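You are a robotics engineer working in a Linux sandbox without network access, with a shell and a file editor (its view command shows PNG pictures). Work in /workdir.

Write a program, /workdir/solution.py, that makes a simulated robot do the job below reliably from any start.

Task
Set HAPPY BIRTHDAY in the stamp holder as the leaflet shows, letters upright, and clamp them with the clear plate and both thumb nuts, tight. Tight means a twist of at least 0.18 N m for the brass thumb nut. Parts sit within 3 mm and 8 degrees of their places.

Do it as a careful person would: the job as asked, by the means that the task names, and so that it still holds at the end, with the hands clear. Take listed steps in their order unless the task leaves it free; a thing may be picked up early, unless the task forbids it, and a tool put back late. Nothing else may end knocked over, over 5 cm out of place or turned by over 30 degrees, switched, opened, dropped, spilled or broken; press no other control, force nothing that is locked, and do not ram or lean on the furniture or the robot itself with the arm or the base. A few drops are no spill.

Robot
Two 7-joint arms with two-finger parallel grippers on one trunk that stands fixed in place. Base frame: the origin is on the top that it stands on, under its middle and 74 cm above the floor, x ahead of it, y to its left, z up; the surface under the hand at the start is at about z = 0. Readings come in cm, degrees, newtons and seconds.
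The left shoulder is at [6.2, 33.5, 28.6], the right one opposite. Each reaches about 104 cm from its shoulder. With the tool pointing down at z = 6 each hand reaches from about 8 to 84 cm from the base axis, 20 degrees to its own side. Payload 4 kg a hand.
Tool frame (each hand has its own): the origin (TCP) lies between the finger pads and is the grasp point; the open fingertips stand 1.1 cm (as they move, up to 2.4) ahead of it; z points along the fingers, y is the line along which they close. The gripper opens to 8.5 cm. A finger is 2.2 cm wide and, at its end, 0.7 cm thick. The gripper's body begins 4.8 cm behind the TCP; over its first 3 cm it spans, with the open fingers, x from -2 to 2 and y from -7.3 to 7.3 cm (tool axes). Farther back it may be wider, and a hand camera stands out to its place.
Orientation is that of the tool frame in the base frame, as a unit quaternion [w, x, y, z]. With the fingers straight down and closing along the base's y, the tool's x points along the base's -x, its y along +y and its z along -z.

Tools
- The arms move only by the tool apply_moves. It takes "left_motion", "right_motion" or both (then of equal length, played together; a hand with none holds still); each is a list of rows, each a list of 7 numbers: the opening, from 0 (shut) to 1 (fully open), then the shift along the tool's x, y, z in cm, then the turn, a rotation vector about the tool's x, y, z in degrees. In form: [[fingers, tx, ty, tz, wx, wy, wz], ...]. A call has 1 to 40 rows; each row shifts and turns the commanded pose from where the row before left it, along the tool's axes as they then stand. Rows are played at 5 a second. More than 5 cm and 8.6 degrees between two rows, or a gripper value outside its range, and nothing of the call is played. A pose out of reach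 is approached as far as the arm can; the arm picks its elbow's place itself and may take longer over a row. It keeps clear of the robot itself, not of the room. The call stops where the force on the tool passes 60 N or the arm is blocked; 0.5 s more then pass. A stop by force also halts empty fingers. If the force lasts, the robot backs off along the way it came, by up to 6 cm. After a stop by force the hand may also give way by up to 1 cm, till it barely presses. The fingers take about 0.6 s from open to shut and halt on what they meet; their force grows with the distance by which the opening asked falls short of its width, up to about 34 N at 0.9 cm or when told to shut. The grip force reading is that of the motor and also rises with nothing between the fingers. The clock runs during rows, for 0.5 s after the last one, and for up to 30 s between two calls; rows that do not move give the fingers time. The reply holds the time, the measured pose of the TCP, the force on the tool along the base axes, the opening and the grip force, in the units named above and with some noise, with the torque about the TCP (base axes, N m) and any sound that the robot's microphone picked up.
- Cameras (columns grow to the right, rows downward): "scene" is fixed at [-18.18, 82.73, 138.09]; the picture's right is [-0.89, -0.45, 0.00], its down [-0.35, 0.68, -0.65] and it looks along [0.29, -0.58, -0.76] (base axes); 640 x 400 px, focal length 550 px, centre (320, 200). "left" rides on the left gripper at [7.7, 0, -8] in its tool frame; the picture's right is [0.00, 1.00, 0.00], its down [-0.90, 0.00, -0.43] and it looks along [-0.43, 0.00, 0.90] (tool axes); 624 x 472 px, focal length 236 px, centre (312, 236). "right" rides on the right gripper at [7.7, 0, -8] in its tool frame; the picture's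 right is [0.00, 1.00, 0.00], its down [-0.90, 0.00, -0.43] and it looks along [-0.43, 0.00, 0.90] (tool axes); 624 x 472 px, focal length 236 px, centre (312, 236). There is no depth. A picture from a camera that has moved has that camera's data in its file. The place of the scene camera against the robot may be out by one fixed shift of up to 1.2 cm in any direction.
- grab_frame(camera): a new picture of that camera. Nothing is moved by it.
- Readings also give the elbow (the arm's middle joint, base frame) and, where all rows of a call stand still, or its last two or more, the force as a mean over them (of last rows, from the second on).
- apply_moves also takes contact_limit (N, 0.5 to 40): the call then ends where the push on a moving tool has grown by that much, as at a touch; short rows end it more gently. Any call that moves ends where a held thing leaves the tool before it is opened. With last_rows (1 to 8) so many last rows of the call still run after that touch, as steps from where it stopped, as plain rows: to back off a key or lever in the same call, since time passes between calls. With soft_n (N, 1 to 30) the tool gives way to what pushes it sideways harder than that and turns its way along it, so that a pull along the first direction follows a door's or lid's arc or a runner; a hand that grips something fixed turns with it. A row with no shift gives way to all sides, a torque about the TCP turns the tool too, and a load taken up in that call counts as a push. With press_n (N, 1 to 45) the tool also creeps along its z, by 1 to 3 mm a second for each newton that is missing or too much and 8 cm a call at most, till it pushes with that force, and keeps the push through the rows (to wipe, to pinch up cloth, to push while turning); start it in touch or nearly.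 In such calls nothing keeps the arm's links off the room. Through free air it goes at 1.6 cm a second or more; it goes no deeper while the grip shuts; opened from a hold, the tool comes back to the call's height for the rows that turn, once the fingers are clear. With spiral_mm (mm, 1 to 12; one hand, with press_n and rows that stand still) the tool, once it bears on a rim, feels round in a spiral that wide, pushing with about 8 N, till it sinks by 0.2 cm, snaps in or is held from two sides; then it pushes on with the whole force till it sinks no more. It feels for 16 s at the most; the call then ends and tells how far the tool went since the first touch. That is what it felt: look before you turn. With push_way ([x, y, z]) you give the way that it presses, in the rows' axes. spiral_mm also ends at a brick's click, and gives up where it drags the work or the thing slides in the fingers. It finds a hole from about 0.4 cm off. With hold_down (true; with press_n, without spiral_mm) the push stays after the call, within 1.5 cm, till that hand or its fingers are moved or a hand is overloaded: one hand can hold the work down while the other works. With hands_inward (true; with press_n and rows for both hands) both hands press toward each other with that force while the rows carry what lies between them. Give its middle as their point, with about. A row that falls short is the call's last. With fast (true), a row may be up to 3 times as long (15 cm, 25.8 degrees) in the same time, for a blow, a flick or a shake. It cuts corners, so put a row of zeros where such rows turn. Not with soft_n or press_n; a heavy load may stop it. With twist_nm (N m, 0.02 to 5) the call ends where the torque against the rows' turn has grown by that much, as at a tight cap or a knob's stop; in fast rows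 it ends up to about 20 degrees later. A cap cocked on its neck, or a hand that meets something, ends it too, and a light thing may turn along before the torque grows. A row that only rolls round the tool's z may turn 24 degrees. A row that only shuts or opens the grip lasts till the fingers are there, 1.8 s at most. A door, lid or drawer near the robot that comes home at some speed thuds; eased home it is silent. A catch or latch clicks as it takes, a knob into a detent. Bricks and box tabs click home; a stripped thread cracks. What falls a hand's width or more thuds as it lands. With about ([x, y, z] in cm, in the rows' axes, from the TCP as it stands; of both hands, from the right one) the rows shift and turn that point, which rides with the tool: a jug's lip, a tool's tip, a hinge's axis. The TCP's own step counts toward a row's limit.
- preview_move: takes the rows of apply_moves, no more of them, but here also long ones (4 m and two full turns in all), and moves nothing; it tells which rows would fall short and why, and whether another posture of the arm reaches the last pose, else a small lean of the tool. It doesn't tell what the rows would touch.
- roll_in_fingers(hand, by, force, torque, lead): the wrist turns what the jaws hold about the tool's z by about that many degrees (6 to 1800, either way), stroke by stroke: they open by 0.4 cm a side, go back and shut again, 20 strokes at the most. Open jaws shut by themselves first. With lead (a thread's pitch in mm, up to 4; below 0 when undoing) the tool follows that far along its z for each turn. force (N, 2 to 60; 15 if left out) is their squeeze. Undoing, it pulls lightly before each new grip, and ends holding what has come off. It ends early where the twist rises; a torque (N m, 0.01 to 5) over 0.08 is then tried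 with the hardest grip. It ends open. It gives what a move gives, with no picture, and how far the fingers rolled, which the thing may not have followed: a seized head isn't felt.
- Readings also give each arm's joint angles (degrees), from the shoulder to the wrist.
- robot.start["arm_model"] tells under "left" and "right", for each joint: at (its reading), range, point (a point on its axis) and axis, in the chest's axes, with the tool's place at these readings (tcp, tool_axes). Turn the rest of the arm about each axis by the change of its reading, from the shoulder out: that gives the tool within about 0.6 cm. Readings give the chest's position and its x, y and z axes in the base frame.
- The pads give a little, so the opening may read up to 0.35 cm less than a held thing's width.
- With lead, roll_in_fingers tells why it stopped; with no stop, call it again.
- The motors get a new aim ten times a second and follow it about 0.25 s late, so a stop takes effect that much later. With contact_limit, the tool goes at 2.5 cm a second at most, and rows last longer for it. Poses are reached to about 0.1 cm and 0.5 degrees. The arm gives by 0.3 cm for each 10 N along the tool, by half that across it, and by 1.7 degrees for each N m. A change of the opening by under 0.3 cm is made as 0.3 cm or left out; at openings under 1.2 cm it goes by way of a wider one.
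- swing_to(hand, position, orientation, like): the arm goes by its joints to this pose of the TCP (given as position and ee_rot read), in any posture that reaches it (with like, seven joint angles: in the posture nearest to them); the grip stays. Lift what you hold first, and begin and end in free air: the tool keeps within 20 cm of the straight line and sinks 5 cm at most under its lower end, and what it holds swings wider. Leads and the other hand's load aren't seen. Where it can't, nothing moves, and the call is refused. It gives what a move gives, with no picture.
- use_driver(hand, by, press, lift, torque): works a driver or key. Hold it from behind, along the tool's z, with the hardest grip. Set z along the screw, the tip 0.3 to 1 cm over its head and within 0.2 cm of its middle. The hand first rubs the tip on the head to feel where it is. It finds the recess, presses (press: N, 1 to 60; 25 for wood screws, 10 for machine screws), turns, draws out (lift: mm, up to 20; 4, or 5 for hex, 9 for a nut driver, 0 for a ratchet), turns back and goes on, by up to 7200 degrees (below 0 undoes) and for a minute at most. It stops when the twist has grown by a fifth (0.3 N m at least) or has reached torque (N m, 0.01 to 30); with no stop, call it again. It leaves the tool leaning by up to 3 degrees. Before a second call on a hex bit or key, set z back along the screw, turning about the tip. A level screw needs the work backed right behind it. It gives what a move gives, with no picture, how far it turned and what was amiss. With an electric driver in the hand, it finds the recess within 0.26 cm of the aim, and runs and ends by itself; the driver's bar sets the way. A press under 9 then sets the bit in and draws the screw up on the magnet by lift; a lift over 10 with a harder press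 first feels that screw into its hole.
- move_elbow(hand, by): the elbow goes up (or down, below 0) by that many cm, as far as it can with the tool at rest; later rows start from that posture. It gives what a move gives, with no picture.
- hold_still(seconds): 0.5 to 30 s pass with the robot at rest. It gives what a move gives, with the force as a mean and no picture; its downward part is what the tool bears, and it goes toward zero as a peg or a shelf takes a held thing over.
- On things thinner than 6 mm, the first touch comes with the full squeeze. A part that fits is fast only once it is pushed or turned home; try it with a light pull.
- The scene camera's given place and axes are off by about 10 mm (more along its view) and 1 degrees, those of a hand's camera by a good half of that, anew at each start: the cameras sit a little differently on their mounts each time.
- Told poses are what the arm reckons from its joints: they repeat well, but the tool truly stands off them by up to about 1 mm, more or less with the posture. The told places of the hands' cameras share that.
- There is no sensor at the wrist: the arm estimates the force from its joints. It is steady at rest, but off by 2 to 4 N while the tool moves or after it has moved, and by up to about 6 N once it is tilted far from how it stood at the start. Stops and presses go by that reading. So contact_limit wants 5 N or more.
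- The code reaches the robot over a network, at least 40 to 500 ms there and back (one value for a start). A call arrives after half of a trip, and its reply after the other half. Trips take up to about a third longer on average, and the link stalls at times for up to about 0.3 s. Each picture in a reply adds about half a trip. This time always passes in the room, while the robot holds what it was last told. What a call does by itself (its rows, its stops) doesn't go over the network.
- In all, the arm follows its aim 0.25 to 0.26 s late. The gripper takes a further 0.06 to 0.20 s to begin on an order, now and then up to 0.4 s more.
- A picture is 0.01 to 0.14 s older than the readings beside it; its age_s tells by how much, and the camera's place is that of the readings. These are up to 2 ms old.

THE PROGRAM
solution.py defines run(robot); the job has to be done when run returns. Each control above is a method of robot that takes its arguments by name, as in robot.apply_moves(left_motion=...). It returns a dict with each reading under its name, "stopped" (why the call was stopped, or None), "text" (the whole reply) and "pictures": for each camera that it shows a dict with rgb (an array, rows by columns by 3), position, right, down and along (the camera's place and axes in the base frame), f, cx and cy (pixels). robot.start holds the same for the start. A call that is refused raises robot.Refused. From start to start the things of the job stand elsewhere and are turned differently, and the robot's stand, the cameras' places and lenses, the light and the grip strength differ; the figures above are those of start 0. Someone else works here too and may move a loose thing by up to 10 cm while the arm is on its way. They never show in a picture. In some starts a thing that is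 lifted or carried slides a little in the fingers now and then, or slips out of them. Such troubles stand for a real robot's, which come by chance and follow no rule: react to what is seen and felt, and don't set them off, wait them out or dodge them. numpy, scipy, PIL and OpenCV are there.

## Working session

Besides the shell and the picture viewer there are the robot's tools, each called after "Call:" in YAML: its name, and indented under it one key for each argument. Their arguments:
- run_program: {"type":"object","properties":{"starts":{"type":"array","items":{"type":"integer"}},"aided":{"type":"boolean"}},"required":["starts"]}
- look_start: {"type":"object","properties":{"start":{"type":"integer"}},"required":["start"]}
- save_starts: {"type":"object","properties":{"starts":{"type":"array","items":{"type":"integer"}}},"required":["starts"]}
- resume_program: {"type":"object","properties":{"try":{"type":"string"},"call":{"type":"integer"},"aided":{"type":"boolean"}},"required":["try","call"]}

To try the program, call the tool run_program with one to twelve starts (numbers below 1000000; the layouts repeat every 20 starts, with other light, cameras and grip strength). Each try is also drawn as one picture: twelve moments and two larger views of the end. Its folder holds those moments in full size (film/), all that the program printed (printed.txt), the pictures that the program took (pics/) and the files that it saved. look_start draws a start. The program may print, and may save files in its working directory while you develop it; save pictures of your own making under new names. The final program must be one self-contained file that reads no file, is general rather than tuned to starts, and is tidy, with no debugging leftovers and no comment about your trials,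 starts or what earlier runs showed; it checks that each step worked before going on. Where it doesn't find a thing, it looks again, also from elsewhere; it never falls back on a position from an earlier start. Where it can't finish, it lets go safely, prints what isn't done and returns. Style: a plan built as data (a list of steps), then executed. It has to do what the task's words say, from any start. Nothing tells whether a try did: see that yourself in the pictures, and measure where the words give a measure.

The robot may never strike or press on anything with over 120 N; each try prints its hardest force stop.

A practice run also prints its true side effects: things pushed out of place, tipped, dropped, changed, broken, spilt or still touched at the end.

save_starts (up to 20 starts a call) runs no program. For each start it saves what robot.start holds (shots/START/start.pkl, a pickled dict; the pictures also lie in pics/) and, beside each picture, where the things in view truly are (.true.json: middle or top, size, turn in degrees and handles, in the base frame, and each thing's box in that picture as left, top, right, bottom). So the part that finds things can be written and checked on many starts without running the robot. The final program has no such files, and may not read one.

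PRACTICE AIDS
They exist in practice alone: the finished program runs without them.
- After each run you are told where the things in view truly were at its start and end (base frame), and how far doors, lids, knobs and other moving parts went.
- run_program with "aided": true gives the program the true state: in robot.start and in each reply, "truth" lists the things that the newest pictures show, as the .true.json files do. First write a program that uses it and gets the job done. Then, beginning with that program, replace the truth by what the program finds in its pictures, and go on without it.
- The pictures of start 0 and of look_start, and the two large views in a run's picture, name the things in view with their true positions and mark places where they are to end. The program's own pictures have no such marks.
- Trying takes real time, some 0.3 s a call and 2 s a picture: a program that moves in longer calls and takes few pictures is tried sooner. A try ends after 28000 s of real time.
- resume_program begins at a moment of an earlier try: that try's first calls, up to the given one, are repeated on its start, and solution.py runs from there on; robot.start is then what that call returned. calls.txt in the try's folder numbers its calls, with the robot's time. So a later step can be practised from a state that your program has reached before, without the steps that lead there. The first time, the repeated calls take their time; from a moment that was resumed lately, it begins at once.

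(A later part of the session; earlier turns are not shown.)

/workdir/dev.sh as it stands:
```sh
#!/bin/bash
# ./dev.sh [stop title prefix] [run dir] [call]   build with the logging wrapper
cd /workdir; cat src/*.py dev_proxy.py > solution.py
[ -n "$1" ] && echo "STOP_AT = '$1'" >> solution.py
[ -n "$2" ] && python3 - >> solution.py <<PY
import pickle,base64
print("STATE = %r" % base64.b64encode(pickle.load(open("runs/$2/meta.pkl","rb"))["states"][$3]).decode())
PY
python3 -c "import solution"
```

```bash
cd /workdir && cat src/f_plan.py src/d4_bench.py src/d2_parts.py dev_proxy.py
```

```text
# ---------------------------------------------------------------- choosing grasps and routes

TRAVEL_HEIGHT, MOST_STRAIN, MOST_TILT, LEAST_ROOM = 14.0, 0.85, 61.0, 0.08


@dataclass(frozen=True, eq=False)
class Way:
    """How a thing is to be carried: the hand, its hold, and its poses at both ends."""
    thing: Thing
    hand: str
    held: Frame
    width: float
    gap: float
    pick: Aim
    cost: float
    goal: Frame = None
    place: Aim = None


def holds(thing):
    """The ways to pinch a thing, in its own frame: the line along which the fingers close, the point between
    the pads, its width there, how much wider they open, the hand's leans and the pads' sideways shifts."""
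    x, y, z = np.eye(3)
    if thing.name == PLATE:
        return [(x, (HANDLE_SIZE[2] - 1.4) * z, HANDLE_SIZE[0], 1.6, (0,), (0,))]
    if thing.name == NUT:
        return [(turn("z", a)[0], -0.5 * z, 2 * NUT_RADIUS, 1.2, (0, -10, 10, -20, 20), (0,)) for a in range(0, 180, 30)]
    if thing.name != FALLEN:
        return [(line, -0.9 * z, PEG_SIZE[0], play, (0, -10, 10, -20, 20), (0, 0.25, -0.25, 0.5, -0.5))
                for line in (x, y) for play in (1.1, 0.6)]
    leans = (0, -15, 15, -30, 30, -45, -55, -60)
    return ([(line, -depth * z, PEG_SIZE[0], play, leans, (0,))
             for line in (x, y) for depth in (1.5, 0.8, 2.3) for play in (1.1, 0.6)]
            + [(z, -PEG_SIZE[2] / 2 * z, PEG_SIZE[2], 1.3, leans[:3], (0,))])


def room(aim, gap, boxes):
    """The least distance between the hand and the boxes, up to 1 cm."""
    points, wanted = hand_points(round(gap, 1))
    points, least = aim.frame.out(points), 1.0
    for box in boxes:
        if box.distance(aim.p) < 14 or box.top > 12 or abs(aim.lean) > 25:
            low = points[:, 2] < box.top + 1.5
            least = min(least, np.min(box.distance(points[low]) - wanted[low], initial=1.0))
    return least


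def tightness(way, aim, boxes):
    """What the want of room costs at one end of a way, with the fingers open and with them shut."""
    cost = 0.0
    for gap, wanted in ((way.gap, 0.42), (way.width, 0.55)):
        least = room(aim, gap, boxes)
        if least < LEAST_ROOM:
            return np.inf
        cost += 1.5 * max(wanted - least, 0)
    return cost


class Planner:
    def __init__(self, arms, bench):
        self.arms, self.bench, self.shunned = arms, bench, []

    def effort(self, hand, aim):
        """What a pose costs the arm; infinite where it is out of bounds."""
        strain, beyond = self.arms.strain(hand, aim), -SIDE[hand] * self.bench.holder.into(aim.p)[1]
        if strain > MOST_STRAIN or beyond > 18:
            return np.inf
        failures = sum(hand == other and not aim.differs(failed, 0.8, 6) for other, failed in self.shunned)
        return strain + 0.004 * abs(aim.lean) + 0.01 * max(beyond, 0) + 0.7 * failures

    def picks(self, thing):
        ways = []
        for line, point, width, play, leans, shifts in holds(thing):
            line, point = thing.frame.R @ line, thing.frame.out(point)
            if abs(line[2]) > 0.75:
                continue
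            down, floor = unit(line * line[2] - UP), self.bench.floor(point, slots=False)
            for sign, lean, shift, lift in itertools.product((1, -1), leans, shifts, (0, 0.35)):
                R = np.column_stack([np.cross(sign * line, down), sign * line, down]) @ turn("y", -lean)
                tool = Frame(point, R).nudged(np.r_[shift, 0, 0.85 - fingertip(width), 0, 0, 0])
                tips = tool.out([(s * 1.1, 0, fingertip(width)) for s in (1, -1)])
                tool = tool.shifted((max(0.0, floor + 0.25 - tips[:, 2].min()) + lift) * UP)
                for hand in HANDS if thing.name == FALLEN or not lift else ():
                    aim = self.arms.aim_for(hand, tool)
                    cost = self.effort(hand, aim) + 0.1 * abs(shift) + 0.6 * lift + 0.3 * (play < 1) + 0.3 * (width > 3)
                    if cost < np.inf:
                        ways.append(Way(thing, hand, tool.inverse() @ thing.frame, width, width + play, aim, cost))
        return ways

    def best(self, picks, goals, known=None):
        """The cheapest way from one of the picks to one of the goal frames that leaves the hand room, or None."""
        options, known = [], {} if known is None else known
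        for way, goal in itertools.product(picks, goals):
            if goal.R[2] @ way.held.R[2] < -np.cos(np.radians(MOST_TILT)):
                place = self.arms.aim_for(way.hand, goal @ way.held.inverse())
                cost = way.cost + self.effort(way.hand, place) + abs(place.yaw - way.pick.yaw) / 2000
                if cost < np.inf and abs(place.roll) < 15:
                    options.append((cost, way, goal, place))
        chosen, boxes = None, self.bench.obstacles(picks[0].thing) if picks else []
        for cost, way, goal, place in sorted(options, key=lambda option: option[0]):
            if chosen and cost >= chosen.cost:
                break
            if way not in known:
                known[way] = tightness(way, way.pick, boxes)
            cost += known[way]
            if cost < (chosen.cost if chosen else np.inf):
                cost += tightness(way, place, boxes)
            if cost < (chosen.cost if chosen else np.inf):
                chosen = replace(way, cost=cost, goal=goal, place=place)
        return chosen

    def aside(self, picks, poses, good=lambda way: True):
        """A way to one of the free spots; poses(spot) gives the frames that the thing may take there."""
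        if not picks:
            return None
        thing, known = picks[0].thing, {}

        def merit(entry):
            spot, clear = entry
            ease = min(self.effort(hand, self.arms.aim_for(hand, Aim(spot + 5 * UP, -90 * SIDE[hand]).frame))
                       for hand in HANDS)
            return ease - 0.2 * min(clear, 5) + 0.01 * np.linalg.norm(spot - thing.frame.p)

        for spot, _ in sorted(self.bench.free_spots(thing), key=merit)[:10]:
            for goals in poses(spot):
                way = self.best(picks, goals, known)
                if way and good(way):
                    return way
        return None

    def upright(self, picks, yaws=range(0, 360, 30)):
        height = picks[0].thing.size[2] if picks else 0
        return self.aside(picks, lambda spot: [[level(spot + height * UP, self.bench.holder.yaw + yaw) for yaw in yaws]])

    def laid_down(self, picks):
        """A way to lay a fallen peg where it can be taken at a slant and stood up."""
        def poses(spot):
            return [[lying(spot + PEG_SIZE[0] / 2 * UP, heading, 0, roll) for roll in range(0, 360, 90)]
                    for heading in self.bench.holder.yaw + np.array([90, -90, 120, -120, 60, -60, 180, 0])]

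        def good(way):
            before, way.thing.frame = way.thing.frame, way.goal
            spot = middle_of(way.goal) - PEG_SIZE[0] / 2 * UP
            after = self.best(self.picks(way.thing), [level(spot + PEG_SIZE[2] * UP, a) for a in range(0, 360, 45)])
            way.thing.frame = before
            return after is not None and after.cost < 1.5

        return self.aside(picks, poses, good)

    def route(self, hand, start, goal, without=None):
        """A path that rises, crosses over all that stands on the board, and comes down to the goal."""
        tall = [box for box in self.bench.obstacles(without) if box.top > 12]
        up, over = (aim.at_height(max(aim.p[2], TRAVEL_HEIGHT)) for aim in (start, goal))
        detour = [Aim(self.bench.holder.out([12, np.clip(self.bench.holder.into(aim.p)[1], -38, 38), 0]), aim.yaw)
                  .at_height(max(aim.p[2], TRAVEL_HEIGHT + 3)) for aim in (up, over)]
        allowed = max(MOST_STRAIN, self.arms.strain(hand, start), self.arms.strain(hand, up)) + 0.1
        direct = all(self.arms.strain(hand, aim) < allowed and room(aim, 4.0, tall) > 0.5
                     for aim in steps_along([up, over], 4.0, 15.0))
        return [up] * (2 if up.p[2] > start.p[2] + 0.5 else 0) + ([] if direct else detour) + [over, over, goal]


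# ---------------------------------------------------------------- what stands where

def meet(rays, z):
    """The point nearest to some rays, drawn weakly toward the height z, and how far it misses them."""
    across = [np.eye(3) - np.outer(way, way) for _, way in rays]
    p = np.linalg.solve(sum(across) + np.diag([0, 0, 0.002]),
                        sum(a @ eye for a, (eye, _) in zip(across, rays)) + 0.002 * z * UP)
    return p, max(np.linalg.norm(a @ (p - eye)) for a, (eye, _) in zip(across, rays))


def ray_at(ray, z):
    eye, way = ray
    return eye + way * (z - eye[2]) / way[2]


@dataclass(eq=False)
class Thing:
    """A loose thing. Its frame lies in the middle of its top; a peg's x points to the letter's top."""
    name: str
    frame: Frame
    rays: list = field(default_factory=list)
    fineness: float = 0.0

    @property
    def size(self):
        return {NUT: (2 * NUT_RADIUS, 2 * NUT_RADIUS, NUT_HEIGHT), PLATE: PLATE_SIZE}.get(self.name, PEG_SIZE)

    @property
    def boxes(self):
        if self.name == PLATE:
            return plate_boxes(self.frame)
        return [Box.at(self.frame, (0, 0, -self.size[2] / 2), self.size)]


class Bench:
    """The board with its fittings, the things that lie loose and those that have been put in place."""

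    def __init__(self, holder):
        self.holder = holder
        self.loose, self.placed = [], {}

    @property
    def board(self):
        return self.holder.p[2] - HOLDER_SIZE[2]

    @property
    def things(self):
        return self.loose + list(self.placed.values())

    def named(self, name):
        return [thing for thing in self.loose if thing.name == name]

    def forget(self, things):
        self.loose = [thing for thing in self.loose if thing not in things]
        self.placed = {place: thing for place, thing in self.placed.items() if thing not in things}

    def fixed(self, parts):
        return [Box.at(self.holder, centre, size) for centre, size in parts]

    def slabs(self):
        return self.fixed([BOARD, ((0, 0, -HOLDER_SIZE[2] / 2), HOLDER_SIZE)])

    def standing(self, without=None):
        """All that rises from the board."""
        studs = [((0, s * STUD_Y, STUD_HEIGHT / 2), (2 * STUD_RADIUS, 2 * STUD_RADIUS, STUD_HEIGHT)) for s in (1, -1)]
        things = [box for thing in self.things if thing is not without for box in thing.boxes]
        return self.slabs()[1:] + self.fixed(studs + FITTINGS) + things

    def coloured(self):
        """All that is known to be of wood or brass."""
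        return self.fixed(FITTINGS + BOARD_RIM) + [thing.boxes[-1] for thing in self.things if thing.name != FALLEN]

    def obstacles(self, without=None):
        """All that a hand could meet. The leaflet is taken to stand no nearer than a thing that leans on it."""
        foot = LEAFLET_FOOT
        if without is not None:
            corners = self.holder.into(without.boxes[0].corners())
            foot = max(foot, np.max(corners[:, 0] - (corners[:, 2] + HOLDER_TOP) * np.tan(np.radians(LEAFLET_LEAN))))
        leaflet = self.holder @ Frame(np.array([foot, 0, -HOLDER_TOP]), turn("y", LEAFLET_LEAN))
        bounds = [((0, s * (WORK_WIDTH + 20), 0), (200, 40, 200)) for s in (1, -1)]
        return [Box.at(leaflet, (10, 0, 14), (20, 200, 33)), self.slabs()[0], *self.standing(without),
                *self.fixed([((0, 0, -HOLDER_TOP - 10), (200, 200, 20)), *bounds])]

    def within_reach(self, p):
        x, y, z = self.holder.into(p)
        return -20 < x < LEAFLET_FOOT + 2 + (z + HOLDER_TOP) / 2 and abs(y) < WORK_WIDTH

    def on_holder(self, thing):
        return (np.abs(self.holder.into(thing.boxes[0].frame.p)[:2]) < np.array(HOLDER_SIZE[:2]) / 2 + 0.5).all()

    def floor(self, p, slots=True):
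        """The height at which a thing rests at that place."""
        q = self.holder.into(p)[:2]
        if slots and np.abs(RACK_SLOTS - q).max(1).min() < 0.7:
            return self.board + RACK_FLOOR
        if (np.abs(q) < np.array(HOLDER_SIZE[:2]) / 2).all():
            return self.holder.p[2] - SLOT_DEPTH * (slots and any(np.abs(q - (s.x, s.y)).max() < 0.5 for s in SLOTS))
        return self.board - BOARD_HEIGHT * (np.abs(q - BOARD[0][:2]) > np.array(BOARD[1][:2]) / 2).any()

    def free_spots(self, without):
        """Places on the board with room around them, the roomiest first, well apart."""
        grid = self.holder.out([(x, y, -HOLDER_SIZE[2]) for x in range(-7, 20) for y in range(-36, 37, 2)])
        room = np.min([box.distance(grid + 0.8 * UP) for box in self.standing(without)], 0)
        spots = []
        for k in np.argsort(-room):
            if room[k] > 2.4 and all(np.linalg.norm(grid[k] - p) > 5 for p, _ in spots):
                spots.append((grid[k], room[k]))
        return spots

    def notice(self, view, carried=()):
        """Bring the standing pegs and the nuts up to date with a picture. Gives those that it shows.
        carried holds the boxes of what is in the hand."""
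        found = [(name, frame) for name, frame in spot_labels(view, self) + spot_nuts(view, self)
                 if self.within_reach(frame.p) and not any(box.hides(view.eye.p, frame.p, 0.4) for box in carried)]
        shown = [thing for thing in (self.merge(view, name, frame) for name, frame in found) if thing]
        for thing in self.loose:
            top = thing.frame.out(CORNERS[::2] * (0.6 * thing.size[0], 0.6 * thing.size[1], 0))
            if (thing not in shown and thing.name not in (PLATE, FALLEN) and view.fineness(thing.frame.p) > 10
                    and unit(view.eye.p - thing.frame.p)[2] > 0.72
                    and view.sees(top, [*self.standing(thing), *carried], 0.2).all()):
                self.forget([thing])
        return shown

    def merge(self, view, name, frame):
        """Add a sighting to the thing that it shows, which may be a new one or may have been moved."""
        seen = Thing(name, frame, [(view.eye.p, unit(frame.p - view.eye.p))], view.fineness(frame.p))
        ray, height = seen.rays[0], seen.size[2]

        def miss(thing):
            return np.linalg.norm(ray_at(ray, thing.frame.p[2]) - thing.frame.p)

        if any(miss(thing) < 1.0 or (name == thing.name == NUT and miss(thing) < 6) for thing in self.placed.values()):
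            return None
        thing = min((t for t in self.loose if t.size == seen.size and t.name != FALLEN
                     and miss(t) < (2.5 if t.name == name else 1.0)), key=miss, default=seen)
        if name == "I" and frame.R[:, 0] @ thing.frame.R[:, 0] < 0:
            frame = frame @ level((0, 0, 0), 180)
        rays = thing.rays + [ray]
        p, gap = meet(rays, frame.p[2])
        if gap > 0.3 or abs(p[2] - self.floor(p) - height) > 0.7 or not thing.rays:
            rays, p, thing.fineness = [ray], frame.p, 0.0
        top = self.floor(p, slots=name != NUT) + height
        if seen.fineness > 0.85 * thing.fineness or abs(top - thing.frame.p[2]) > 0.5:
            thing.name, thing.fineness, thing.frame = name, seen.fineness, Frame(ray_at(ray, top), frame.R)
        thing.rays = rays[-4:]
        if thing is seen:
            self.loose.append(thing)
        return thing

    def notice_plate(self, view):
        others = [box for thing in self.things for box in thing.boxes]
        frame = spot_plate(view, (self.board + PLATE_REST, self.board + PLATE_SIZE[2]), others)
        if frame is not None:
            self.loose.append(Thing(PLATE, frame))

    def notice_fallen(self, views):
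        """Look for fallen pegs in pictures that were taken one after the other."""
        for place in spot_fallen(views, self):
            nearest = sorted((view for view in views if view.sees(place[None])[0]),
                             key=lambda view: np.linalg.norm(view.eye.p - place))
            frame = fit_fallen(nearest[:4], self, place)
            if frame is not None:
                self.forget([peg for peg in self.named(FALLEN)
                             if np.linalg.norm(middle_of(peg.frame) - middle_of(frame)) < 1.5])
                self.loose.append(Thing(FALLEN, frame))


def refit_held(view, way):
    """How a thing sits in the fingers, which fix all but its shift between the pads and its swing."""
    frame, name = view.tool @ way.held, way.thing.name
    if name == NUT:
        fitted, share = fit_nut(view, frame, (0.12, 0.12, 0.15), (6, 3, 2, 1.5))
        return view.tool.inverse() @ fitted if share > 0.6 else way.held
    if name == PLATE:
        fitted, share = fit_plate(view, frame, (0.05, 0.3, 0.03, 0.3, 0.01, 0.3), (5, 3, 2, 1.5))
        return view.tool.inverse() @ fitted if share > 0.6 else way.held
    readings = [read_label(view, frame.shifted(slide * frame.R[:, 2])) for slide in np.arange(-1.0, 2.6, 0.35)]
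    letter, label, misfit = min(readings, key=lambda reading: reading[2])
    if letter != name or misfit > SHADED_MISFIT:
        return way.held
    top, _ = meet([(view.eye.p, unit(label.p - view.eye.p)), (frame.p, frame.R[:, 2])], frame.p[2])
    return way.held @ Frame(frame.into(top) * UP)


# ---------------------------------------------------------------- the nuts and the plate

def fit_nut(view, frame, freedom, reaches=(3, 2, 1.5)):
    """Fit a nut's top, letting it shift by about so much along each of the frame's axes."""
    parts = []
    for outline in (circle(np.zeros(3), NUT_RADIUS, 36), circle(np.zeros(3), NUT_BORE, 14, hollow=True)):
        parts.append((view, view.rgb, outline.only(view.sees(frame.out(outline.points))), False))
    x, shares = fit_edges(parts, lambda x, _: (frame.nudged(np.r_[x, 0, 0, 0]), view.eye), freedom, reaches, 5.0)
    return frame.nudged(np.r_[x, 0, 0, 0]), shares.mean()


def spot_nuts(view, bench):
    """The names and frames of all nuts that lie flat."""
    scale, half = 6, (21.0, 21.0)
    plane = level([*view.eye.p[:2], bench.board + NUT_HEIGHT])
    yellow, seen = view.patch(ratio(view, 1, 2), plane, half, scale)
    red, _ = view.patch(np.log(view.rgb[..., 0] + 10), plane, half, scale)
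    radius = np.hypot(*np.mgrid[-14:15, -14:15]) / scale
    bore, ring, around = (((radius >= a) & (radius < b)).astype(np.float32)
                          for a, b in ((0, 0.25), (0.6, 1.1), (2.0, 2.35)))

    def mean(image, zone):
        return cv2.filter2D(image, -1, zone / zone.sum())

    score = np.minimum(mean(yellow, ring) - mean(yellow, around), mean(red, ring) - mean(red, bore))
    score *= cv2.erode(seen.astype(np.float32), (radius < 1.1).astype(np.uint8))
    found = []
    for row, column in peaks(score, 0.25, 13):
        p = plane.out([half[0] - (row + 0.5) / scale, half[1] - (column + 0.5) / scale, 0])
        frame = level(view.hit(view.project(p), bench.floor(p, slots=False) + NUT_HEIGHT))
        if unit(view.eye.p - frame.p)[2] > 0.62:
            frame, share = fit_nut(view, frame, (0.3, 0.3, 0.001))
            if share > 0.72:
                found.append((NUT, frame))
    return found


def plate_boxes(plate):
    """The clear plate and its handle; the plate's frame lies in the middle of its top."""
    return [Box.at(plate, (0, 0, -PLATE_SIZE[2] / 2), PLATE_SIZE), Box.at(plate, (0, 0, HANDLE_SIZE[2] / 2), HANDLE_SIZE)]


def fit_plate(view, plate, freedom, reaches, others=()):
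    """Fit the plate's edges and holes, letting it shift and turn by about so much in its own axes."""
    holes = [circle(np.array([0, s * STUD_Y, 0.0]), PLATE_HOLE, 24, hollow=True) for s in (1, -1)]
    parts = []
    for outline in (rectangle(np.zeros(3), PLATE_SIZE, 0.4), holes[0] + holes[1]):
        seen = view.sees(plate.out(outline.points), [plate_boxes(plate)[1], *others], 0.25)
        parts.append((view, view.rgb[..., 2], outline.only(seen & (seen.sum() > 15)), True))
    x, shares = fit_edges(parts, lambda x, _: (plate.nudged(x), view.eye), freedom, reaches, 1.5)
    return plate.nudged(x), shares.min()


def spot_plate(view, heights, others):
    """Find the plate, whose top lies at about one of the heights, by its brown handle. Gives its frame or None."""
    scale, reach, half = 4, 6.5, (16.0, 16.0)
    plane = level([*view.eye.p[:2], heights[0] + HANDLE_SIZE[2] / 2])
    flat, seen = view.patch(ratio(view, 0, 1), plane, half, scale)
    flat = np.clip(flat - np.median(flat[seen]), 0, 0.6) * seen
    ticks = reach - np.arange(int(2 * reach * scale) + 1) / scale
    grid = np.stack(np.meshgrid(ticks, ticks, indexing="ij"), -1)
    best = (0.0, None, None)
    for yaw in np.arange(-90, 90, 3.0):
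        beyond = (np.abs(grid @ turn("z", yaw)[:2, :2]) - (1.1, 5.3)).max(-1)
        inside, around = beyond < 0, (beyond > 0.5) & (beyond < 1.3)
        score = cv2.filter2D(flat, -1, (inside / inside.sum() - around / around.sum()).astype(np.float32),
                             borderType=cv2.BORDER_CONSTANT)
        _, top, _, cell = cv2.minMaxLoc(score)
        if top > best[0]:
            best = (top, cell, yaw)
    if best[0] < 0.15:
        return None
    _, (column, row), yaw = best
    handle = view.project(plane.out([half[0] - (row + 0.5) / scale, half[1] - (column + 0.5) / scale, 0]))
    flat, askew = (0.5, 0.5, 0.001, 0.001, 0.001, 3), (0.5, 0.5, 0.5, 3, 5, 3)
    for freedom, z, along in itertools.product((flat, askew), heights, (0, 0.6, -0.6, 1.2, -1.2)):
        guess = level([*view.hit(handle, z + HANDLE_SIZE[2] / 2)[:2], z], yaw) @ level([0, along, 0])
        plate, share = fit_plate(view, guess, freedom, (7, 4, 3, 2, 1.5), others)
        if share > (0.75 if freedom is flat else 0.85):
            return plate
    return None


# ================= development wrapper
import time, pickle, io, sys, base64, traceback, re, copyreg
STATE = None
STOP_AT = None
def _rebuild(name):
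    return object.__new__(globals()[name])
class _P(pickle.Pickler):
    def persistent_id(self, o):
        if isinstance(o, Proxy): return 'robot'
        if isinstance(o, type) and globals().get(o.__name__) is o and o.__module__ == Frame.__module__: return 'class ' + o.__name__
        if o is CAMERA_MOUNT: return 'mount'
    def reducer_override(self, o):
        if not isinstance(o, type) and type(o).__module__ == Frame.__module__ and hasattr(o, '__dict__') and not callable(o):
            return (copyreg._reconstructor, (type(o), object, None), dict(vars(o))) if not isinstance(o, Slot) else (Slot, (o.letter, o.x, o.y))
        return NotImplemented
def dumps(o):
    b = io.BytesIO(); _P(b).dump(o); return b.getvalue()
def loads(b, robot=None):
    class U(pickle.Unpickler):
        def persistent_load(self, k):
            return robot if k == 'robot' else CAMERA_MOUNT if k == 'mount' else globals()[k.split()[1]]
    return U(io.BytesIO(b)).load()
class Proxy:
    def __init__(s, robot):
        s.r, s.start, s.Refused, s.n, s.log, s.meta, s.job = robot, robot.start, robot.Refused, 0, open('log.txt', 'w'), [], None
        s.states = {}
    def say(s, *a):
        print(*a, file=s.log); s.log.flush()
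    def __getattr__(s, name):
        f = getattr(s.r, name)
        def call(**k):
            fr, chain = sys._getframe(1), []
            while fr and fr.f_code.co_name not in ('attempt', 'run'):
                chain.append(fr.f_code.co_name); fr = fr.f_back
            who = '<'.join(c for c in chain if c not in ('move', 'go', '<genexpr>', '<listcomp>'))
            hand = k.get('hand') or k.get('camera') or ('left' if 'left_motion' in k else 'right')
            opts = ' '.join('%s=%s' % (a, len(b) if a.endswith('motion') else np.round(b, 2).tolist() if isinstance(b, (list, float)) else b) for a, b in k.items() if a not in ('hand', 'camera'))
            s.n += 1
            try: r = f(**k)
            except s.Refused as e:
                s.say(s.n, name, who, opts, 'REFUSED', e); raise
            if name == 'grab_frame':
                j = s.job
                s.meta.append(dict(n=s.n, hand=hand, who=who, gap=j.arms.gap(hand), truth=r.get('truth'), state=dumps((j.arms.mount[hand], j.load, j.bench, j.holder))))
                s.say(s.n, 'PIC', hand, who, len(s.meta))
            elif name == 'preview_move':
                if 'fall short' in r['text']: s.say(s.n, 'preview', hand, who, r['text'][:300])
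            else:
                w, x, y, z = r[hand + '_ee_rot']; a = Aim.of(Frame(np.array(r[hand + '_position']), Rotation.from_quat([x, y, z, w]).as_matrix()), 0)
                extra = ' | '.join(l for l in r['text'].split('\n') if not re.match(r'(t|left.*|right.*|chest .*|truth.*|head pan.*|stops so far):', l) and l.strip())
                s.say(s.n, 't%.1f' % r['t'], name.replace('apply_moves', 'mv'), who, opts.replace('_motion', ''), '->', np.round(a.p, 2).tolist(), 'y%.1f l%.1f r%.1f' % (a.yaw, a.lean, a.roll), 'g%.2f' % r[hand + '_finger_gap'],
                      'F', np.round(r[hand + '_ft_force'], 1).tolist(), extra[:400], 'J', *np.round(r[hand + '_joint angles']).astype(int).tolist())
                if r.get('truth') is not None: s.truth = r['truth']
            return r
        return call
_attempt, _Job = attempt, Job
def run(robot):
    p = Proxy(robot); t0 = time.process_time(); first = 0
    if STATE:
        first, p.n, job = loads(base64.b64decode(STATE), p)
        if 'left_position' in robot.start: job.arms.reply = robot.start
    else:
        job = Job(p)
    p.job = job
    try:
        for number, step in enumerate(PLAN):
            if number < first: continue
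            if STOP_AT and step.title.startswith(STOP_AT): print('dev stop'); return
            for k in range(step.tries):
                job.arms.reply = {a: b for a, b in job.arms.reply.items() if a != 'pictures'}
                p.states[p.n] = dumps((number, p.n, job)); p.say('==', step.title, 'try', k, 'after call', p.n, 'cpu %.0f' % (time.process_time() - t0))
                if attempt(p, '[%d] ' % p.n + step.title, step.action, job, *step.arguments): break
                p.say('-- trouble')
                any(attempt(p, 'getting clear', job.recover) for _ in range(3))
            else:
                print('Not done:', step.title); return
        print('done, t=%.0f cpu=%.0f' % (job.arms.reply['t'], time.process_time() - t0))
    except Exception:
        print(traceback.format_exc()[-1500:])
    finally:
        p.log.close(); pickle.dump(dict(meta=p.meta, states=p.states), open('meta.pkl', 'wb'))
```

```bash
cd /workdir && ./dev.sh && tail -3 solution.py && ls runs
```

```text
        print(traceback.format_exc()[-1500:])
    finally:
        p.log.close(); pickle.dump(dict(meta=p.meta, states=p.states), open('meta.pkl', 'wb'))
002_start1
003_start0
004_start0
005_start0
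006_start0
007_start0
009_start1
009_start13
009_start17
009_start6
010_start0
010_start11
010_start15
010_start5
010_start6
010_start9
011_start12
011_start17
011_start9
012_start0
012_start1
012_start11
012_start12
012_start3
012_start5
012_start6
012_start7
```

Call:
run_program:
  starts: [0,1,6,7,9,11,3,17]
  aided: true

```text
start 0: the program ran to its end; ended at 1195 s after 563 calls; force stops 0; side effects: none; picture: runs/013_start0/film.png
truly, at the start (base frame, cm): letter h peg middle [43.3, 11.2, 3.5], turned 52.0 degrees; letter a peg middle [48.4, -28.8, 3.5], turned 177.0 degrees; letter p peg middle [42.1, 7.0, 3.5], turned -93.0 degrees; letter p peg middle [41.3, -38.2, 3.5], turned 57.0 degrees; letter y peg middle [37.4, 21.4, 3.5], turned -169.0 degrees; letter b peg middle [37.7, -23.5, 3.5], turned -60.0 degrees; letter i peg middle [51.0, 11.1, 1.3], turned -1.0 degrees; letter r peg middle [46.1, -22.4, 3.5], turned 33.0 degrees; letter t peg middle [37.7, 7.1, 3.5], turned -100.0 degrees; letter h peg middle [39.8, -41.6, 3.5], turned 153.0 degrees; letter d peg middle [31.1, 25.5, 3.5], turned 164.0 degrees; letter a peg middle [33.1, -6.7, 3.5], turned -52.0 degrees; letter y peg middle [30.7, -27.4, 3.5], turned -50.0 degrees; clamp plate middle [38.5, -7.0, 4.0], turned -90.0 degrees; brass thumb nut middle [46.8, -5.3, 2.4], turned -175.0 degrees; brass thumb nut middle [46.7, -12.4, 2.4], turned -154.0 degrees
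truly, at the end (base frame, cm): letter h peg middle [29.0, -3.1, 3.7], turned -90.0 degrees; letter a peg middle [25.1, -12.1, 3.6], turned -91.0 degrees; letter p peg middle [28.9, -7.1, 3.6], turned -89.0 degrees; letter p peg middle [28.9, -9.1, 3.6], turned -90.0 degrees; letter y peg middle [28.9, -11.0, 3.6], turned -90.0 degrees; letter b peg middle [25.1, 0.0, 3.6], turned -90.0 degrees; letter i peg middle [25.1, -2.0, 3.6], turned -90.0 degrees; letter r peg middle [25.1, -4.1, 3.6], turned -90.0 degrees; letter t peg middle [25.2, -6.1, 3.6], turned -90.0 degrees; letter h peg middle [25.1, -8.0, 3.6], turned -91.0 degrees; letter d peg middle [25.1, -10.0, 3.6], turned -90.0 degrees; letter a peg middle [28.9, -5.1, 3.6], turned -90.0 degrees; letter y peg middle [25.1, -14.1, 3.6], turned -90.0 degrees; clamp plate middle [28.1, -6.8, 8.0], turned -84.0 degrees; brass thumb nut middle [39.9, -7.0, 2.4], turned -157.0 degrees; stamp setting board middle [33.0, -7.0, 1.4], turned -90.0 degrees
[405] run down the right nut: the nut is no longer where it was seen
[409] run down the right nut: the nut does not go over the stud
[444] run down the right nut: the nut is no longer where it was seen
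[448] run down the right nut: the nut does not go over the stud
[483] run down the right nut: the nut does not go over the stud
[503] run down the right nut: the nut does not go over the stud
[523] run down the right nut: the nut does not go over the stud
[543] run down the right nut: the nut does not go over the stud
Not done: run down the right nut

start 1: the program ran to its end; ended at 382 s after 255 calls; force stops 0; side effects: none; picture: runs/013_start1/film.png
truly, at the start (base frame, cm): letter h peg middle [36.1, 14.2, 3.5], turned -75.0 degrees; letter a peg middle [45.8, -23.5, 2.5], turned 2.0 degrees; letter p peg middle [31.8, 6.9, 3.5], turned 161.0 degrees; letter p peg middle [26.9, -52.7, 0.8], turned 137.0 degrees; letter y peg middle [23.0, 28.7, 3.5], turned -149.0 degrees; letter b peg middle [33.6, -26.7, 3.5], turned -155.0 degrees; letter i peg middle [41.0, 21.7, 3.5], turned -174.0 degrees; letter r peg middle [40.3, -10.3, 3.5], turned 45.0 degrees; letter t peg middle [24.2, 6.4, 3.5], turned 162.0 degrees; letter h peg middle [26.5, -42.6, 3.5], turned -166.0 degrees; letter d peg middle [34.5, 19.0, 3.5], turned -131.0 degrees; letter a peg middle [41.6, -2.9, 3.5], turned -57.0 degrees; letter y peg middle [37.8, -25.6, 3.5], turned -159.0 degrees; clamp plate middle [33.5, -7.0, 4.0], turned -90.0 degrees; brass thumb nut middle [41.6, 14.7, 2.4], turned 108.0 degrees; brass thumb nut middle [41.6, -17.3, 2.4], turned -64.0 degrees
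truly, at the end (base frame, cm): letter h peg middle [23.9, -3.0, 3.6], turned -90.0 degrees; letter a peg middle [41.0, 7.0, 3.5], turned -89.0 degrees; letter p peg middle [23.9, -7.0, 3.6], turned -90.0 degrees; letter p peg middle [28.4, -61.2, 0.8], turned 138.0 degrees; letter y peg middle [23.0, 28.7, 3.5], turned -149.0 degrees; letter b peg middle [33.6, -26.7, 3.5], turned -155.0 degrees; letter i peg middle [41.0, 21.7, 3.5], turned -174.0 degrees; letter r peg middle [40.3, -10.3, 3.5], turned 45.0 degrees; letter t peg middle [24.2, 6.4, 3.5], turned 162.0 degrees; letter h peg middle [26.5, -42.6, 3.5], turned -166.0 degrees; letter d peg middle [34.5, 19.0, 3.5], turned -131.0 degrees; letter a peg middle [23.9, -5.0, 3.6], turned -89.0 degrees; letter y peg middle [37.8, -25.6, 3.5], turned -159.0 degrees; clamp plate middle [33.5, -7.0, 4.0], turned -90.0 degrees; brass thumb nut middle [41.6, 14.7, 2.4], turned 108.0 degrees; brass thumb nut middle [41.6, -17.3, 2.4], turned -64.0 degrees
[104] set letter 4, P: the fingers did not close on the fallen peg
[177] set letter 4, P: there was no room to grasp the fallen peg
[201] set letter 4, P: there was no room to grasp the fallen peg
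[210] set letter 4, P: there was no room to grasp the fallen peg
[219] set letter 4, P: there was no room to grasp the fallen peg
[228] set letter 4, P: there was no room to grasp the fallen peg
[237] set letter 4, P: there was no room to grasp the fallen peg
[246] set letter 4, P: there was no room to grasp the fallen peg
Not done: set letter 4, P

start 6: the program ran to its end; ended at 505 s after 303 calls; force stops 0; side effects: none; picture: runs/013_start6/film.png
truly, at the start (base frame, cm): letter h peg middle [33.1, 0.6, 3.5], turned -44.0 degrees; letter a peg middle [47.3, -22.5, 3.5], turned 16.0 degrees; letter p peg middle [45.2, 14.6, 3.5], turned 29.0 degrees; letter p peg middle [29.5, -33.0, 3.5], turned -30.0 degrees; letter y peg middle [31.5, 34.4, 2.3], turned -169.0 degrees; letter b peg middle [27.5, -18.6, 3.7], turned -90.0 degrees; letter i peg middle [25.6, 36.5, 3.5], turned 87.0 degrees; letter r peg middle [32.9, 8.8, 3.5], turned -94.0 degrees; letter t peg middle [44.8, 1.8, 3.5], turned 120.0 degrees; letter h peg middle [48.5, -10.5, 3.5], turned 57.0 degrees; letter d peg middle [37.6, 33.4, 3.5], turned -19.0 degrees; letter a peg middle [46.2, 23.9, 3.5], turned 163.0 degrees; letter y peg middle [43.6, -8.0, 3.5], turned -16.0 degrees; clamp plate middle [38.5, 3.0, 4.0], turned -90.0 degrees; brass thumb nut middle [43.5, 18.5, 2.4], turned 94.0 degrees; brass thumb nut middle [38.6, -17.2, 2.4], turned -179.0 degrees
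truly, at the end (base frame, cm): letter h peg middle [28.9, 7.0, 3.6], turned -89.0 degrees; letter a peg middle [25.1, -2.0, 3.6], turned -89.0 degrees; letter p peg middle [28.9, 3.1, 3.6], turned -90.0 degrees; letter p peg middle [28.9, 1.1, 3.6], turned -90.0 degrees; letter y peg middle [31.5, 34.4, 2.3], turned -169.0 degrees; letter b peg middle [25.1, 10.0, 3.6], turned -89.0 degrees; letter i peg middle [25.1, 8.0, 3.6], turned -90.0 degrees; letter r peg middle [25.1, 6.1, 3.6], turned -90.0 degrees; letter t peg middle [25.1, 4.1, 3.6], turned -89.0 degrees; letter h peg middle [25.0, 2.1, 3.6], turned -90.0 degrees; letter d peg middle [25.1, 0.1, 3.6], turned -90.0 degrees; letter a peg middle [29.0, 5.0, 3.6], turned -90.0 degrees; letter y peg middle [28.9, -0.9, 3.6], turned -90.0 degrees; clamp plate middle [38.5, 3.0, 4.0], turned -90.0 degrees; brass thumb nut middle [43.5, 18.5, 2.4], turned 94.0 degrees; brass thumb nut middle [38.6, -17.2, 2.4], turned -179.0 degrees
[230] set letter 13, Y: there was no room to grasp the fallen peg
[240] set letter 13, Y: there was no room to grasp the fallen peg
[249] set letter 13, Y: there was no room to grasp the fallen peg
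[258] set letter 13, Y: there was no room to grasp the fallen peg
[267] set letter 13, Y: there was no room to grasp the fallen peg
[276] set letter 13, Y: there was no room to grasp the fallen peg
[285] set letter 13, Y: there was no room to grasp the fallen peg
[294] set letter 13, Y: there was no room to grasp the fallen peg
Not done: set letter 13, Y

start 7: the program ran to its end; ended at 1235 s after 505 calls; force stops 0; side effects: none; picture: runs/013_start7/film.png
truly, at the start (base frame, cm): letter h peg middle [40.9, 17.2, 3.5], turned -80.0 degrees; letter a peg middle [26.7, -26.2, 3.5], turned -173.0 degrees; letter p peg middle [33.3, 13.2, 3.5], turned -26.0 degrees; letter p peg middle [25.4, -38.4, 3.5], turned 30.0 degrees; letter y peg middle [40.1, 25.9, 3.5], turned -95.0 degrees; letter b peg middle [26.1, -22.5, 3.5], turned -117.0 degrees; letter i peg middle [22.7, 35.9, 3.5], turned -96.0 degrees; letter r peg middle [24.5, -16.2, 3.5], turned -32.0 degrees; letter t peg middle [27.7, 11.6, 3.5], turned 48.0 degrees; letter h peg middle [43.6, -25.4, 3.5], turned -170.0 degrees; letter d peg middle [26.1, 37.3, 3.5], turned -91.0 degrees; letter a peg middle [28.0, -9.7, 3.5], turned -12.0 degrees; letter y peg middle [32.8, -19.4, 3.5], turned 19.0 degrees; clamp plate middle [33.5, -2.0, 4.0], turned -90.0 degrees; brass thumb nut middle [41.8, 0.6, 2.4], turned 125.0 degrees; brass thumb nut middle [39.7, -11.9, 2.4], turned 34.0 degrees
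truly, at the end (base frame, cm): letter h peg middle [20.1, -3.0, 3.6], turned -91.0 degrees; letter a peg middle [20.0, -7.0, 3.6], turned -91.0 degrees; letter p peg middle [23.9, -2.1, 3.6], turned -91.0 degrees; letter p peg middle [23.9, -4.0, 3.6], turned -90.0 degrees; letter y peg middle [23.8, -6.1, 3.6], turned -91.0 degrees; letter b peg middle [20.2, 5.0, 3.6], turned -91.0 degrees; letter i peg middle [20.2, 3.0, 3.6], turned -91.0 degrees; letter r peg middle [20.2, 1.0, 3.6], turned -91.0 degrees; letter t peg middle [20.2, -0.9, 3.6], turned -91.0 degrees; letter h peg middle [24.0, 2.0, 3.7], turned -91.0 degrees; letter d peg middle [20.1, -4.9, 3.6], turned -91.0 degrees; letter a peg middle [24.0, 0.0, 3.6], turned -91.0 degrees; letter y peg middle [20.0, -9.0, 3.6], turned -91.0 degrees; clamp plate middle [22.2, -1.7, 8.2], turned -92.0 degrees; brass thumb nut middle [22.2, 7.8, 6.6], turned 177.0 degrees; brass thumb nut middle [33.0, -2.2, 2.4], turned 65.0 degrees
[143] set letter 7, I: the I is no longer where it was seen
[343] run down the right nut: the nut does not go over the stud
[364] run down the right nut: the nut does not go over the stud
[385] run down the right nut: the nut does not go over the stud
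[405] run down the right nut: the nut does not go over the stud
[425] run down the right nut: the nut does not go over the stud
[445] run down the right nut: the nut does not go over the stud
[465] run down the right nut: the nut does not go over the stud
[485] run down the right nut: the nut does not go over the stud
Not done: run down the right nut

start 9: the program ran to its end; ended at 1096 s after 402 calls; force stops 0; side effects: none; picture: runs/013_start9/film.png
truly, at the start (base frame, cm): letter h peg middle [41.4, 17.9, 3.5], turned 29.0 degrees; letter a peg middle [43.3, -10.5, 3.5], turned 148.0 degrees; letter p peg middle [40.5, 3.5, 3.5], turned 151.0 degrees; letter p peg middle [36.0, -39.0, 3.5], turned -117.0 degrees; letter y peg middle [32.5, 20.5, 3.5], turned -74.0 degrees; letter b peg middle [39.8, -3.2, 3.5], turned 99.0 degrees; letter i peg middle [36.3, 35.5, 3.5], turned -161.0 degrees; letter r peg middle [27.1, -17.0, 3.5], turned 2.0 degrees; letter t peg middle [40.6, 13.4, 3.5], turned -51.0 degrees; letter h peg middle [26.2, -29.4, 3.5], turned -90.0 degrees; letter d peg middle [38.4, 28.3, 3.5], turned -40.0 degrees; letter a peg middle [28.3, -6.8, 3.5], turned -22.0 degrees; letter y peg middle [41.5, -18.7, 3.5], turned 75.0 degrees; clamp plate middle [33.5, -2.0, 4.0], turned -90.0 degrees; brass thumb nut middle [36.5, 17.0, 2.4], turned -90.0 degrees; brass thumb nut middle [33.6, -22.1, 2.4], turned -135.0 degrees
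truly, at the end (base frame, cm): letter h peg middle [20.0, -3.0, 3.6], turned -90.0 degrees; letter a peg middle [20.0, -7.0, 3.6], turned -90.0 degrees; letter p peg middle [23.8, -2.0, 3.6], turned -90.0 degrees; letter p peg middle [23.9, -4.0, 3.6], turned -90.0 degrees; letter y peg middle [23.8, -6.1, 3.6], turned -90.0 degrees; letter b peg middle [20.0, 4.9, 3.6], turned -90.0 degrees; letter i peg middle [20.0, 3.0, 3.6], turned 90.0 degrees; letter r peg middle [20.0, 1.0, 3.6], turned -90.0 degrees; letter t peg middle [20.0, -1.0, 3.6], turned -89.0 degrees; letter h peg middle [23.9, 1.9, 3.7], turned -90.0 degrees; letter d peg middle [20.0, -5.1, 3.6], turned -90.0 degrees; letter a peg middle [23.8, 0.0, 3.6], turned -90.0 degrees; letter y peg middle [20.0, -9.1, 3.6], turned -90.0 degrees; clamp plate middle [30.8, 3.4, 5.2], turned -29.0 degrees; brass thumb nut middle [22.0, 7.7, 6.6], turned -46.0 degrees; brass thumb nut middle [21.9, -11.9, 6.9], turned -135.0 degrees
[142] set letter 7, I: the left hand did not get where it was sent: stopped in row 10 (left hand): the held thing left the tool; the commanded pose is now the measured one
done, t=1096 cpu=33

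start 11: the program ran to its end; ended at 260 s after 193 calls; force stops 0; side effects: none; picture: runs/013_start11/film.png
truly, at the start (base frame, cm): letter h peg middle [32.9, 11.3, 3.5], turned 174.0 degrees; letter a peg middle [37.5, -38.4, 3.5], turned -131.0 degrees; letter p peg middle [26.4, 11.6, 2.3], turned -171.0 degrees; letter p peg middle [25.9, -35.0, 3.5], turned 39.0 degrees; letter y peg middle [35.6, 27.8, 3.5], turned 13.0 degrees; letter b peg middle [41.6, -15.0, 3.5], turned 105.0 degrees; letter i peg middle [35.6, 35.9, 3.5], turned 145.0 degrees; letter r peg middle [41.9, -5.9, 3.5], turned 62.0 degrees; letter t peg middle [36.9, 17.0, 3.5], turned 69.0 degrees; letter h peg middle [37.3, -26.8, 3.5], turned -161.0 degrees; letter d peg middle [26.8, 37.8, 3.5], turned -5.0 degrees; letter a peg middle [41.4, 5.6, 3.5], turned 33.0 degrees; letter y peg middle [25.7, -22.2, 3.5], turned 137.0 degrees; clamp plate middle [33.5, -2.0, 4.0], turned -90.0 degrees; brass thumb nut middle [41.3, 14.0, 2.4], turned 79.0 degrees; brass thumb nut middle [33.4, -20.4, 2.4], turned 28.0 degrees
truly, at the end (base frame, cm): letter h peg middle [23.8, 1.9, 3.6], turned -90.0 degrees; letter a peg middle [23.9, -0.1, 3.6], turned -90.0 degrees; letter p peg middle [26.4, 11.6, 2.3], turned 158.0 degrees; letter p peg middle [24.0, -2.0, 3.6], turned -90.0 degrees; letter y peg middle [35.6, 27.8, 3.5], turned 12.0 degrees; letter i peg middle [35.6, 35.9, 3.5], turned 145.0 degrees; letter r peg middle [41.9, -5.9, 3.5], turned 62.0 degrees; letter t peg middle [36.9, 17.0, 3.5], turned 69.0 degrees; letter h peg middle [37.3, -26.8, 3.5], turned -161.0 degrees; letter d peg middle [26.8, 37.8, 3.5], turned -5.0 degrees;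 letter a peg middle [41.4, 5.6, 3.5], turned 33.0 degrees; letter y peg middle [25.7, -22.2, 3.5], turned 137.0 degrees; clamp plate middle [33.5, -2.0, 4.0], turned -90.0 degrees; brass thumb nut middle [41.3, 14.0, 2.4], turned 79.0 degrees; brass thumb nut middle [33.4, -20.4, 2.4], turned 28.0 degrees; letter n peg middle [22.5, -32.8, 3.7], turned -90.0 degrees
[104] set letter 4, P: the arm can't follow the planned path
[116] set letter 4, P: the arm can't follow the planned path
[127] set letter 4, P: the arm can't follow the planned path
[138] set letter 4, P: the arm can't follow the planned path
[149] set letter 4, P: the arm can't follow the planned path
[160] set letter 4, P: the arm can't follow the planned path
[171] set letter 4, P: the arm can't follow the planned path
[182] set letter 4, P: the arm can't follow the planned path
Not done: set letter 4, P

start 3: the program ran to its end; ended at 1347 s after 483 calls; force stops 0; side effects: none; picture: runs/013_start3/film.png
truly, at the start (base frame, cm): letter h peg middle [31.6, 21.3, 3.5], turned -99.0 degrees; letter a peg middle [35.4, -27.7, 3.5], turned -155.0 degrees; letter p peg middle [38.7, 17.6, 3.5], turned 127.0 degrees; letter p peg middle [36.5, -22.0, 3.5], turned -14.0 degrees; letter y peg middle [24.9, 30.4, 3.5], turned 84.0 degrees; letter b peg middle [28.0, 8.6, 3.5], turned -89.0 degrees; letter i peg middle [43.1, 25.1, 3.5], turned -115.0 degrees; letter r peg middle [35.9, -6.8, 3.5], turned -37.0 degrees; letter t peg middle [39.5, 22.5, 3.5], turned -99.0 degrees; letter h peg middle [25.9, -28.5, 3.5], turned -164.0 degrees; letter d peg middle [43.0, 16.4, 3.5], turned -75.0 degrees; letter a peg middle [40.4, 8.3, 3.5], turned 34.0 degrees; letter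 y peg middle [26.3, -5.6, 3.5], turned 33.0 degrees; clamp plate middle [33.5, 8.0, 4.0], turned -90.0 degrees; brass thumb nut middle [26.4, 23.0, 2.4], turned -117.0 degrees; brass thumb nut middle [39.7, 4.1, 2.4], turned 4.0 degrees
truly, at the end (base frame, cm): letter h peg middle [24.0, 11.9, 3.7], turned -91.0 degrees; letter a peg middle [23.8, 9.9, 3.6], turned -90.0 degrees; letter p peg middle [23.9, 8.0, 3.6], turned -90.0 degrees; letter p peg middle [23.8, 5.9, 3.6], turned -90.0 degrees; letter y peg middle [20.0, 0.9, 3.6], turned -90.0 degrees; letter b peg middle [20.2, 15.0, 3.6], turned -90.0 degrees; letter i peg middle [20.2, 13.0, 3.6], turned -91.0 degrees; letter r peg middle [20.1, 11.0, 3.6], turned -90.0 degrees; letter t peg middle [20.1, 8.9, 3.6], turned -90.0 degrees; letter h peg middle [20.0, 6.9, 3.6], turned -90.0 degrees; letter d peg middle [20.1, 4.9, 3.6], turned -90.0 degrees; letter a peg middle [20.1, 3.0, 3.6], turned -91.0 degrees; letter y peg middle [23.8, 4.0, 3.6], turned -90.0 degrees; clamp plate middle [23.2, 8.3, 8.0], turned -84.0 degrees; brass thumb nut middle [33.9, 7.7, 2.4], turned -22.0 degrees; brass thumb nut middle [22.1, 17.8, 6.6], turned 50.0 degrees
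[322] run down the right nut: the nut does not go over the stud
[343] run down the right nut: the nut does not go over the stud
[363] run down the right nut: the nut does not go over the stud
[383] run down the right nut: the nut does not go over the stud
[403] run down the right nut: the nut does not go over the stud
[423] run down the right nut: the nut does not go over the stud
[443] run down the right nut: the nut does not go over the stud
[463] run down the right nut: the nut does not go over the stud
Not done: run down the right nut

start 17: the program ran to its end; ended at 1124 s after 469 calls; force stops 0; side effects: none; picture: runs/013_start17/film.png
truly, at the start (base frame, cm): letter h peg middle [43.0, 13.1, 3.5], turned 29.0 degrees; letter a peg middle [37.8, -45.1, 3.5], turned 53.0 degrees; letter p peg middle [38.2, -6.4, 3.5], turned 111.0 degrees; letter p peg middle [52.7, -35.9, 3.5], turned -46.0 degrees; letter y peg middle [30.9, 31.0, 3.5], turned -176.0 degrees; letter b peg middle [49.1, -14.9, 3.5], turned 139.0 degrees; letter i peg middle [34.2, 28.2, 3.5], turned 169.0 degrees; letter r peg middle [48.7, -19.9, 3.5], turned 81.0 degrees; letter t peg middle [50.7, -5.1, 3.5], turned 168.0 degrees; letter h peg middle [47.5, -39.6, 3.5], turned -86.0 degrees; letter d peg middle [47.7, 21.9, 3.5], turned 73.0 degrees; letter a peg middle [51.6, 14.2, 3.5], turned -90.0 degrees; letter y peg middle [44.8, -26.3, 3.5], turned -4.0 degrees; clamp plate middle [43.5, -7.0, 4.0], turned -90.0 degrees; brass thumb nut middle [45.7, 8.2, 2.4], turned 93.0 degrees; brass thumb nut middle [50.0, 0.7, 2.4], turned -113.0 degrees
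truly, at the end (base frame, cm): letter h peg middle [30.1, -8.0, 3.6], turned -89.0 degrees; letter a peg middle [30.1, -12.0, 3.6], turned -89.0 degrees; letter p peg middle [33.9, -7.0, 3.6], turned -90.0 degrees; letter p peg middle [33.9, -8.9, 3.6], turned -90.0 degrees; letter y peg middle [30.1, -14.0, 3.6], turned -89.0 degrees; letter b peg middle [30.1, 0.0, 3.6], turned -90.0 degrees; letter i peg middle [30.1, -2.0, 3.6], turned 90.0 degrees; letter r peg middle [30.1, -4.0, 3.6], turned -90.0 degrees; letter t peg middle [30.1, -6.0, 3.6], turned -90.0 degrees; letter h peg middle [33.9, -3.0, 3.6], turned -90.0 degrees; letter d peg middle [30.0, -10.0, 3.6], turned -90.0 degrees; letter a peg middle [33.9, -5.0, 3.6], turned -90.0 degrees; letter y peg middle [33.9, -10.9, 3.6], turned -90.0 degrees; clamp plate middle [33.0, -6.6, 8.0], turned -85.0 degrees; brass thumb nut middle [47.9, -21.0, 2.4], turned 83.0 degrees; brass thumb nut middle [32.0, 2.8, 6.6], turned -62.0 degrees
[300] run down the right nut: the nut is no longer where it was seen
[304] run down the right nut: the nut does not go over the stud
[349] run down the right nut: the nut does not go over the stud
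[369] run down the right nut: the nut does not go over the stud
[389] run down the right nut: the nut does not go over the stud
[409] run down the right nut: the nut does not go over the stud
[429] run down the right nut: the nut does not go over the stud
[449] run down the right nut: the nut does not go over the stud
Not done: run down the right nut
```

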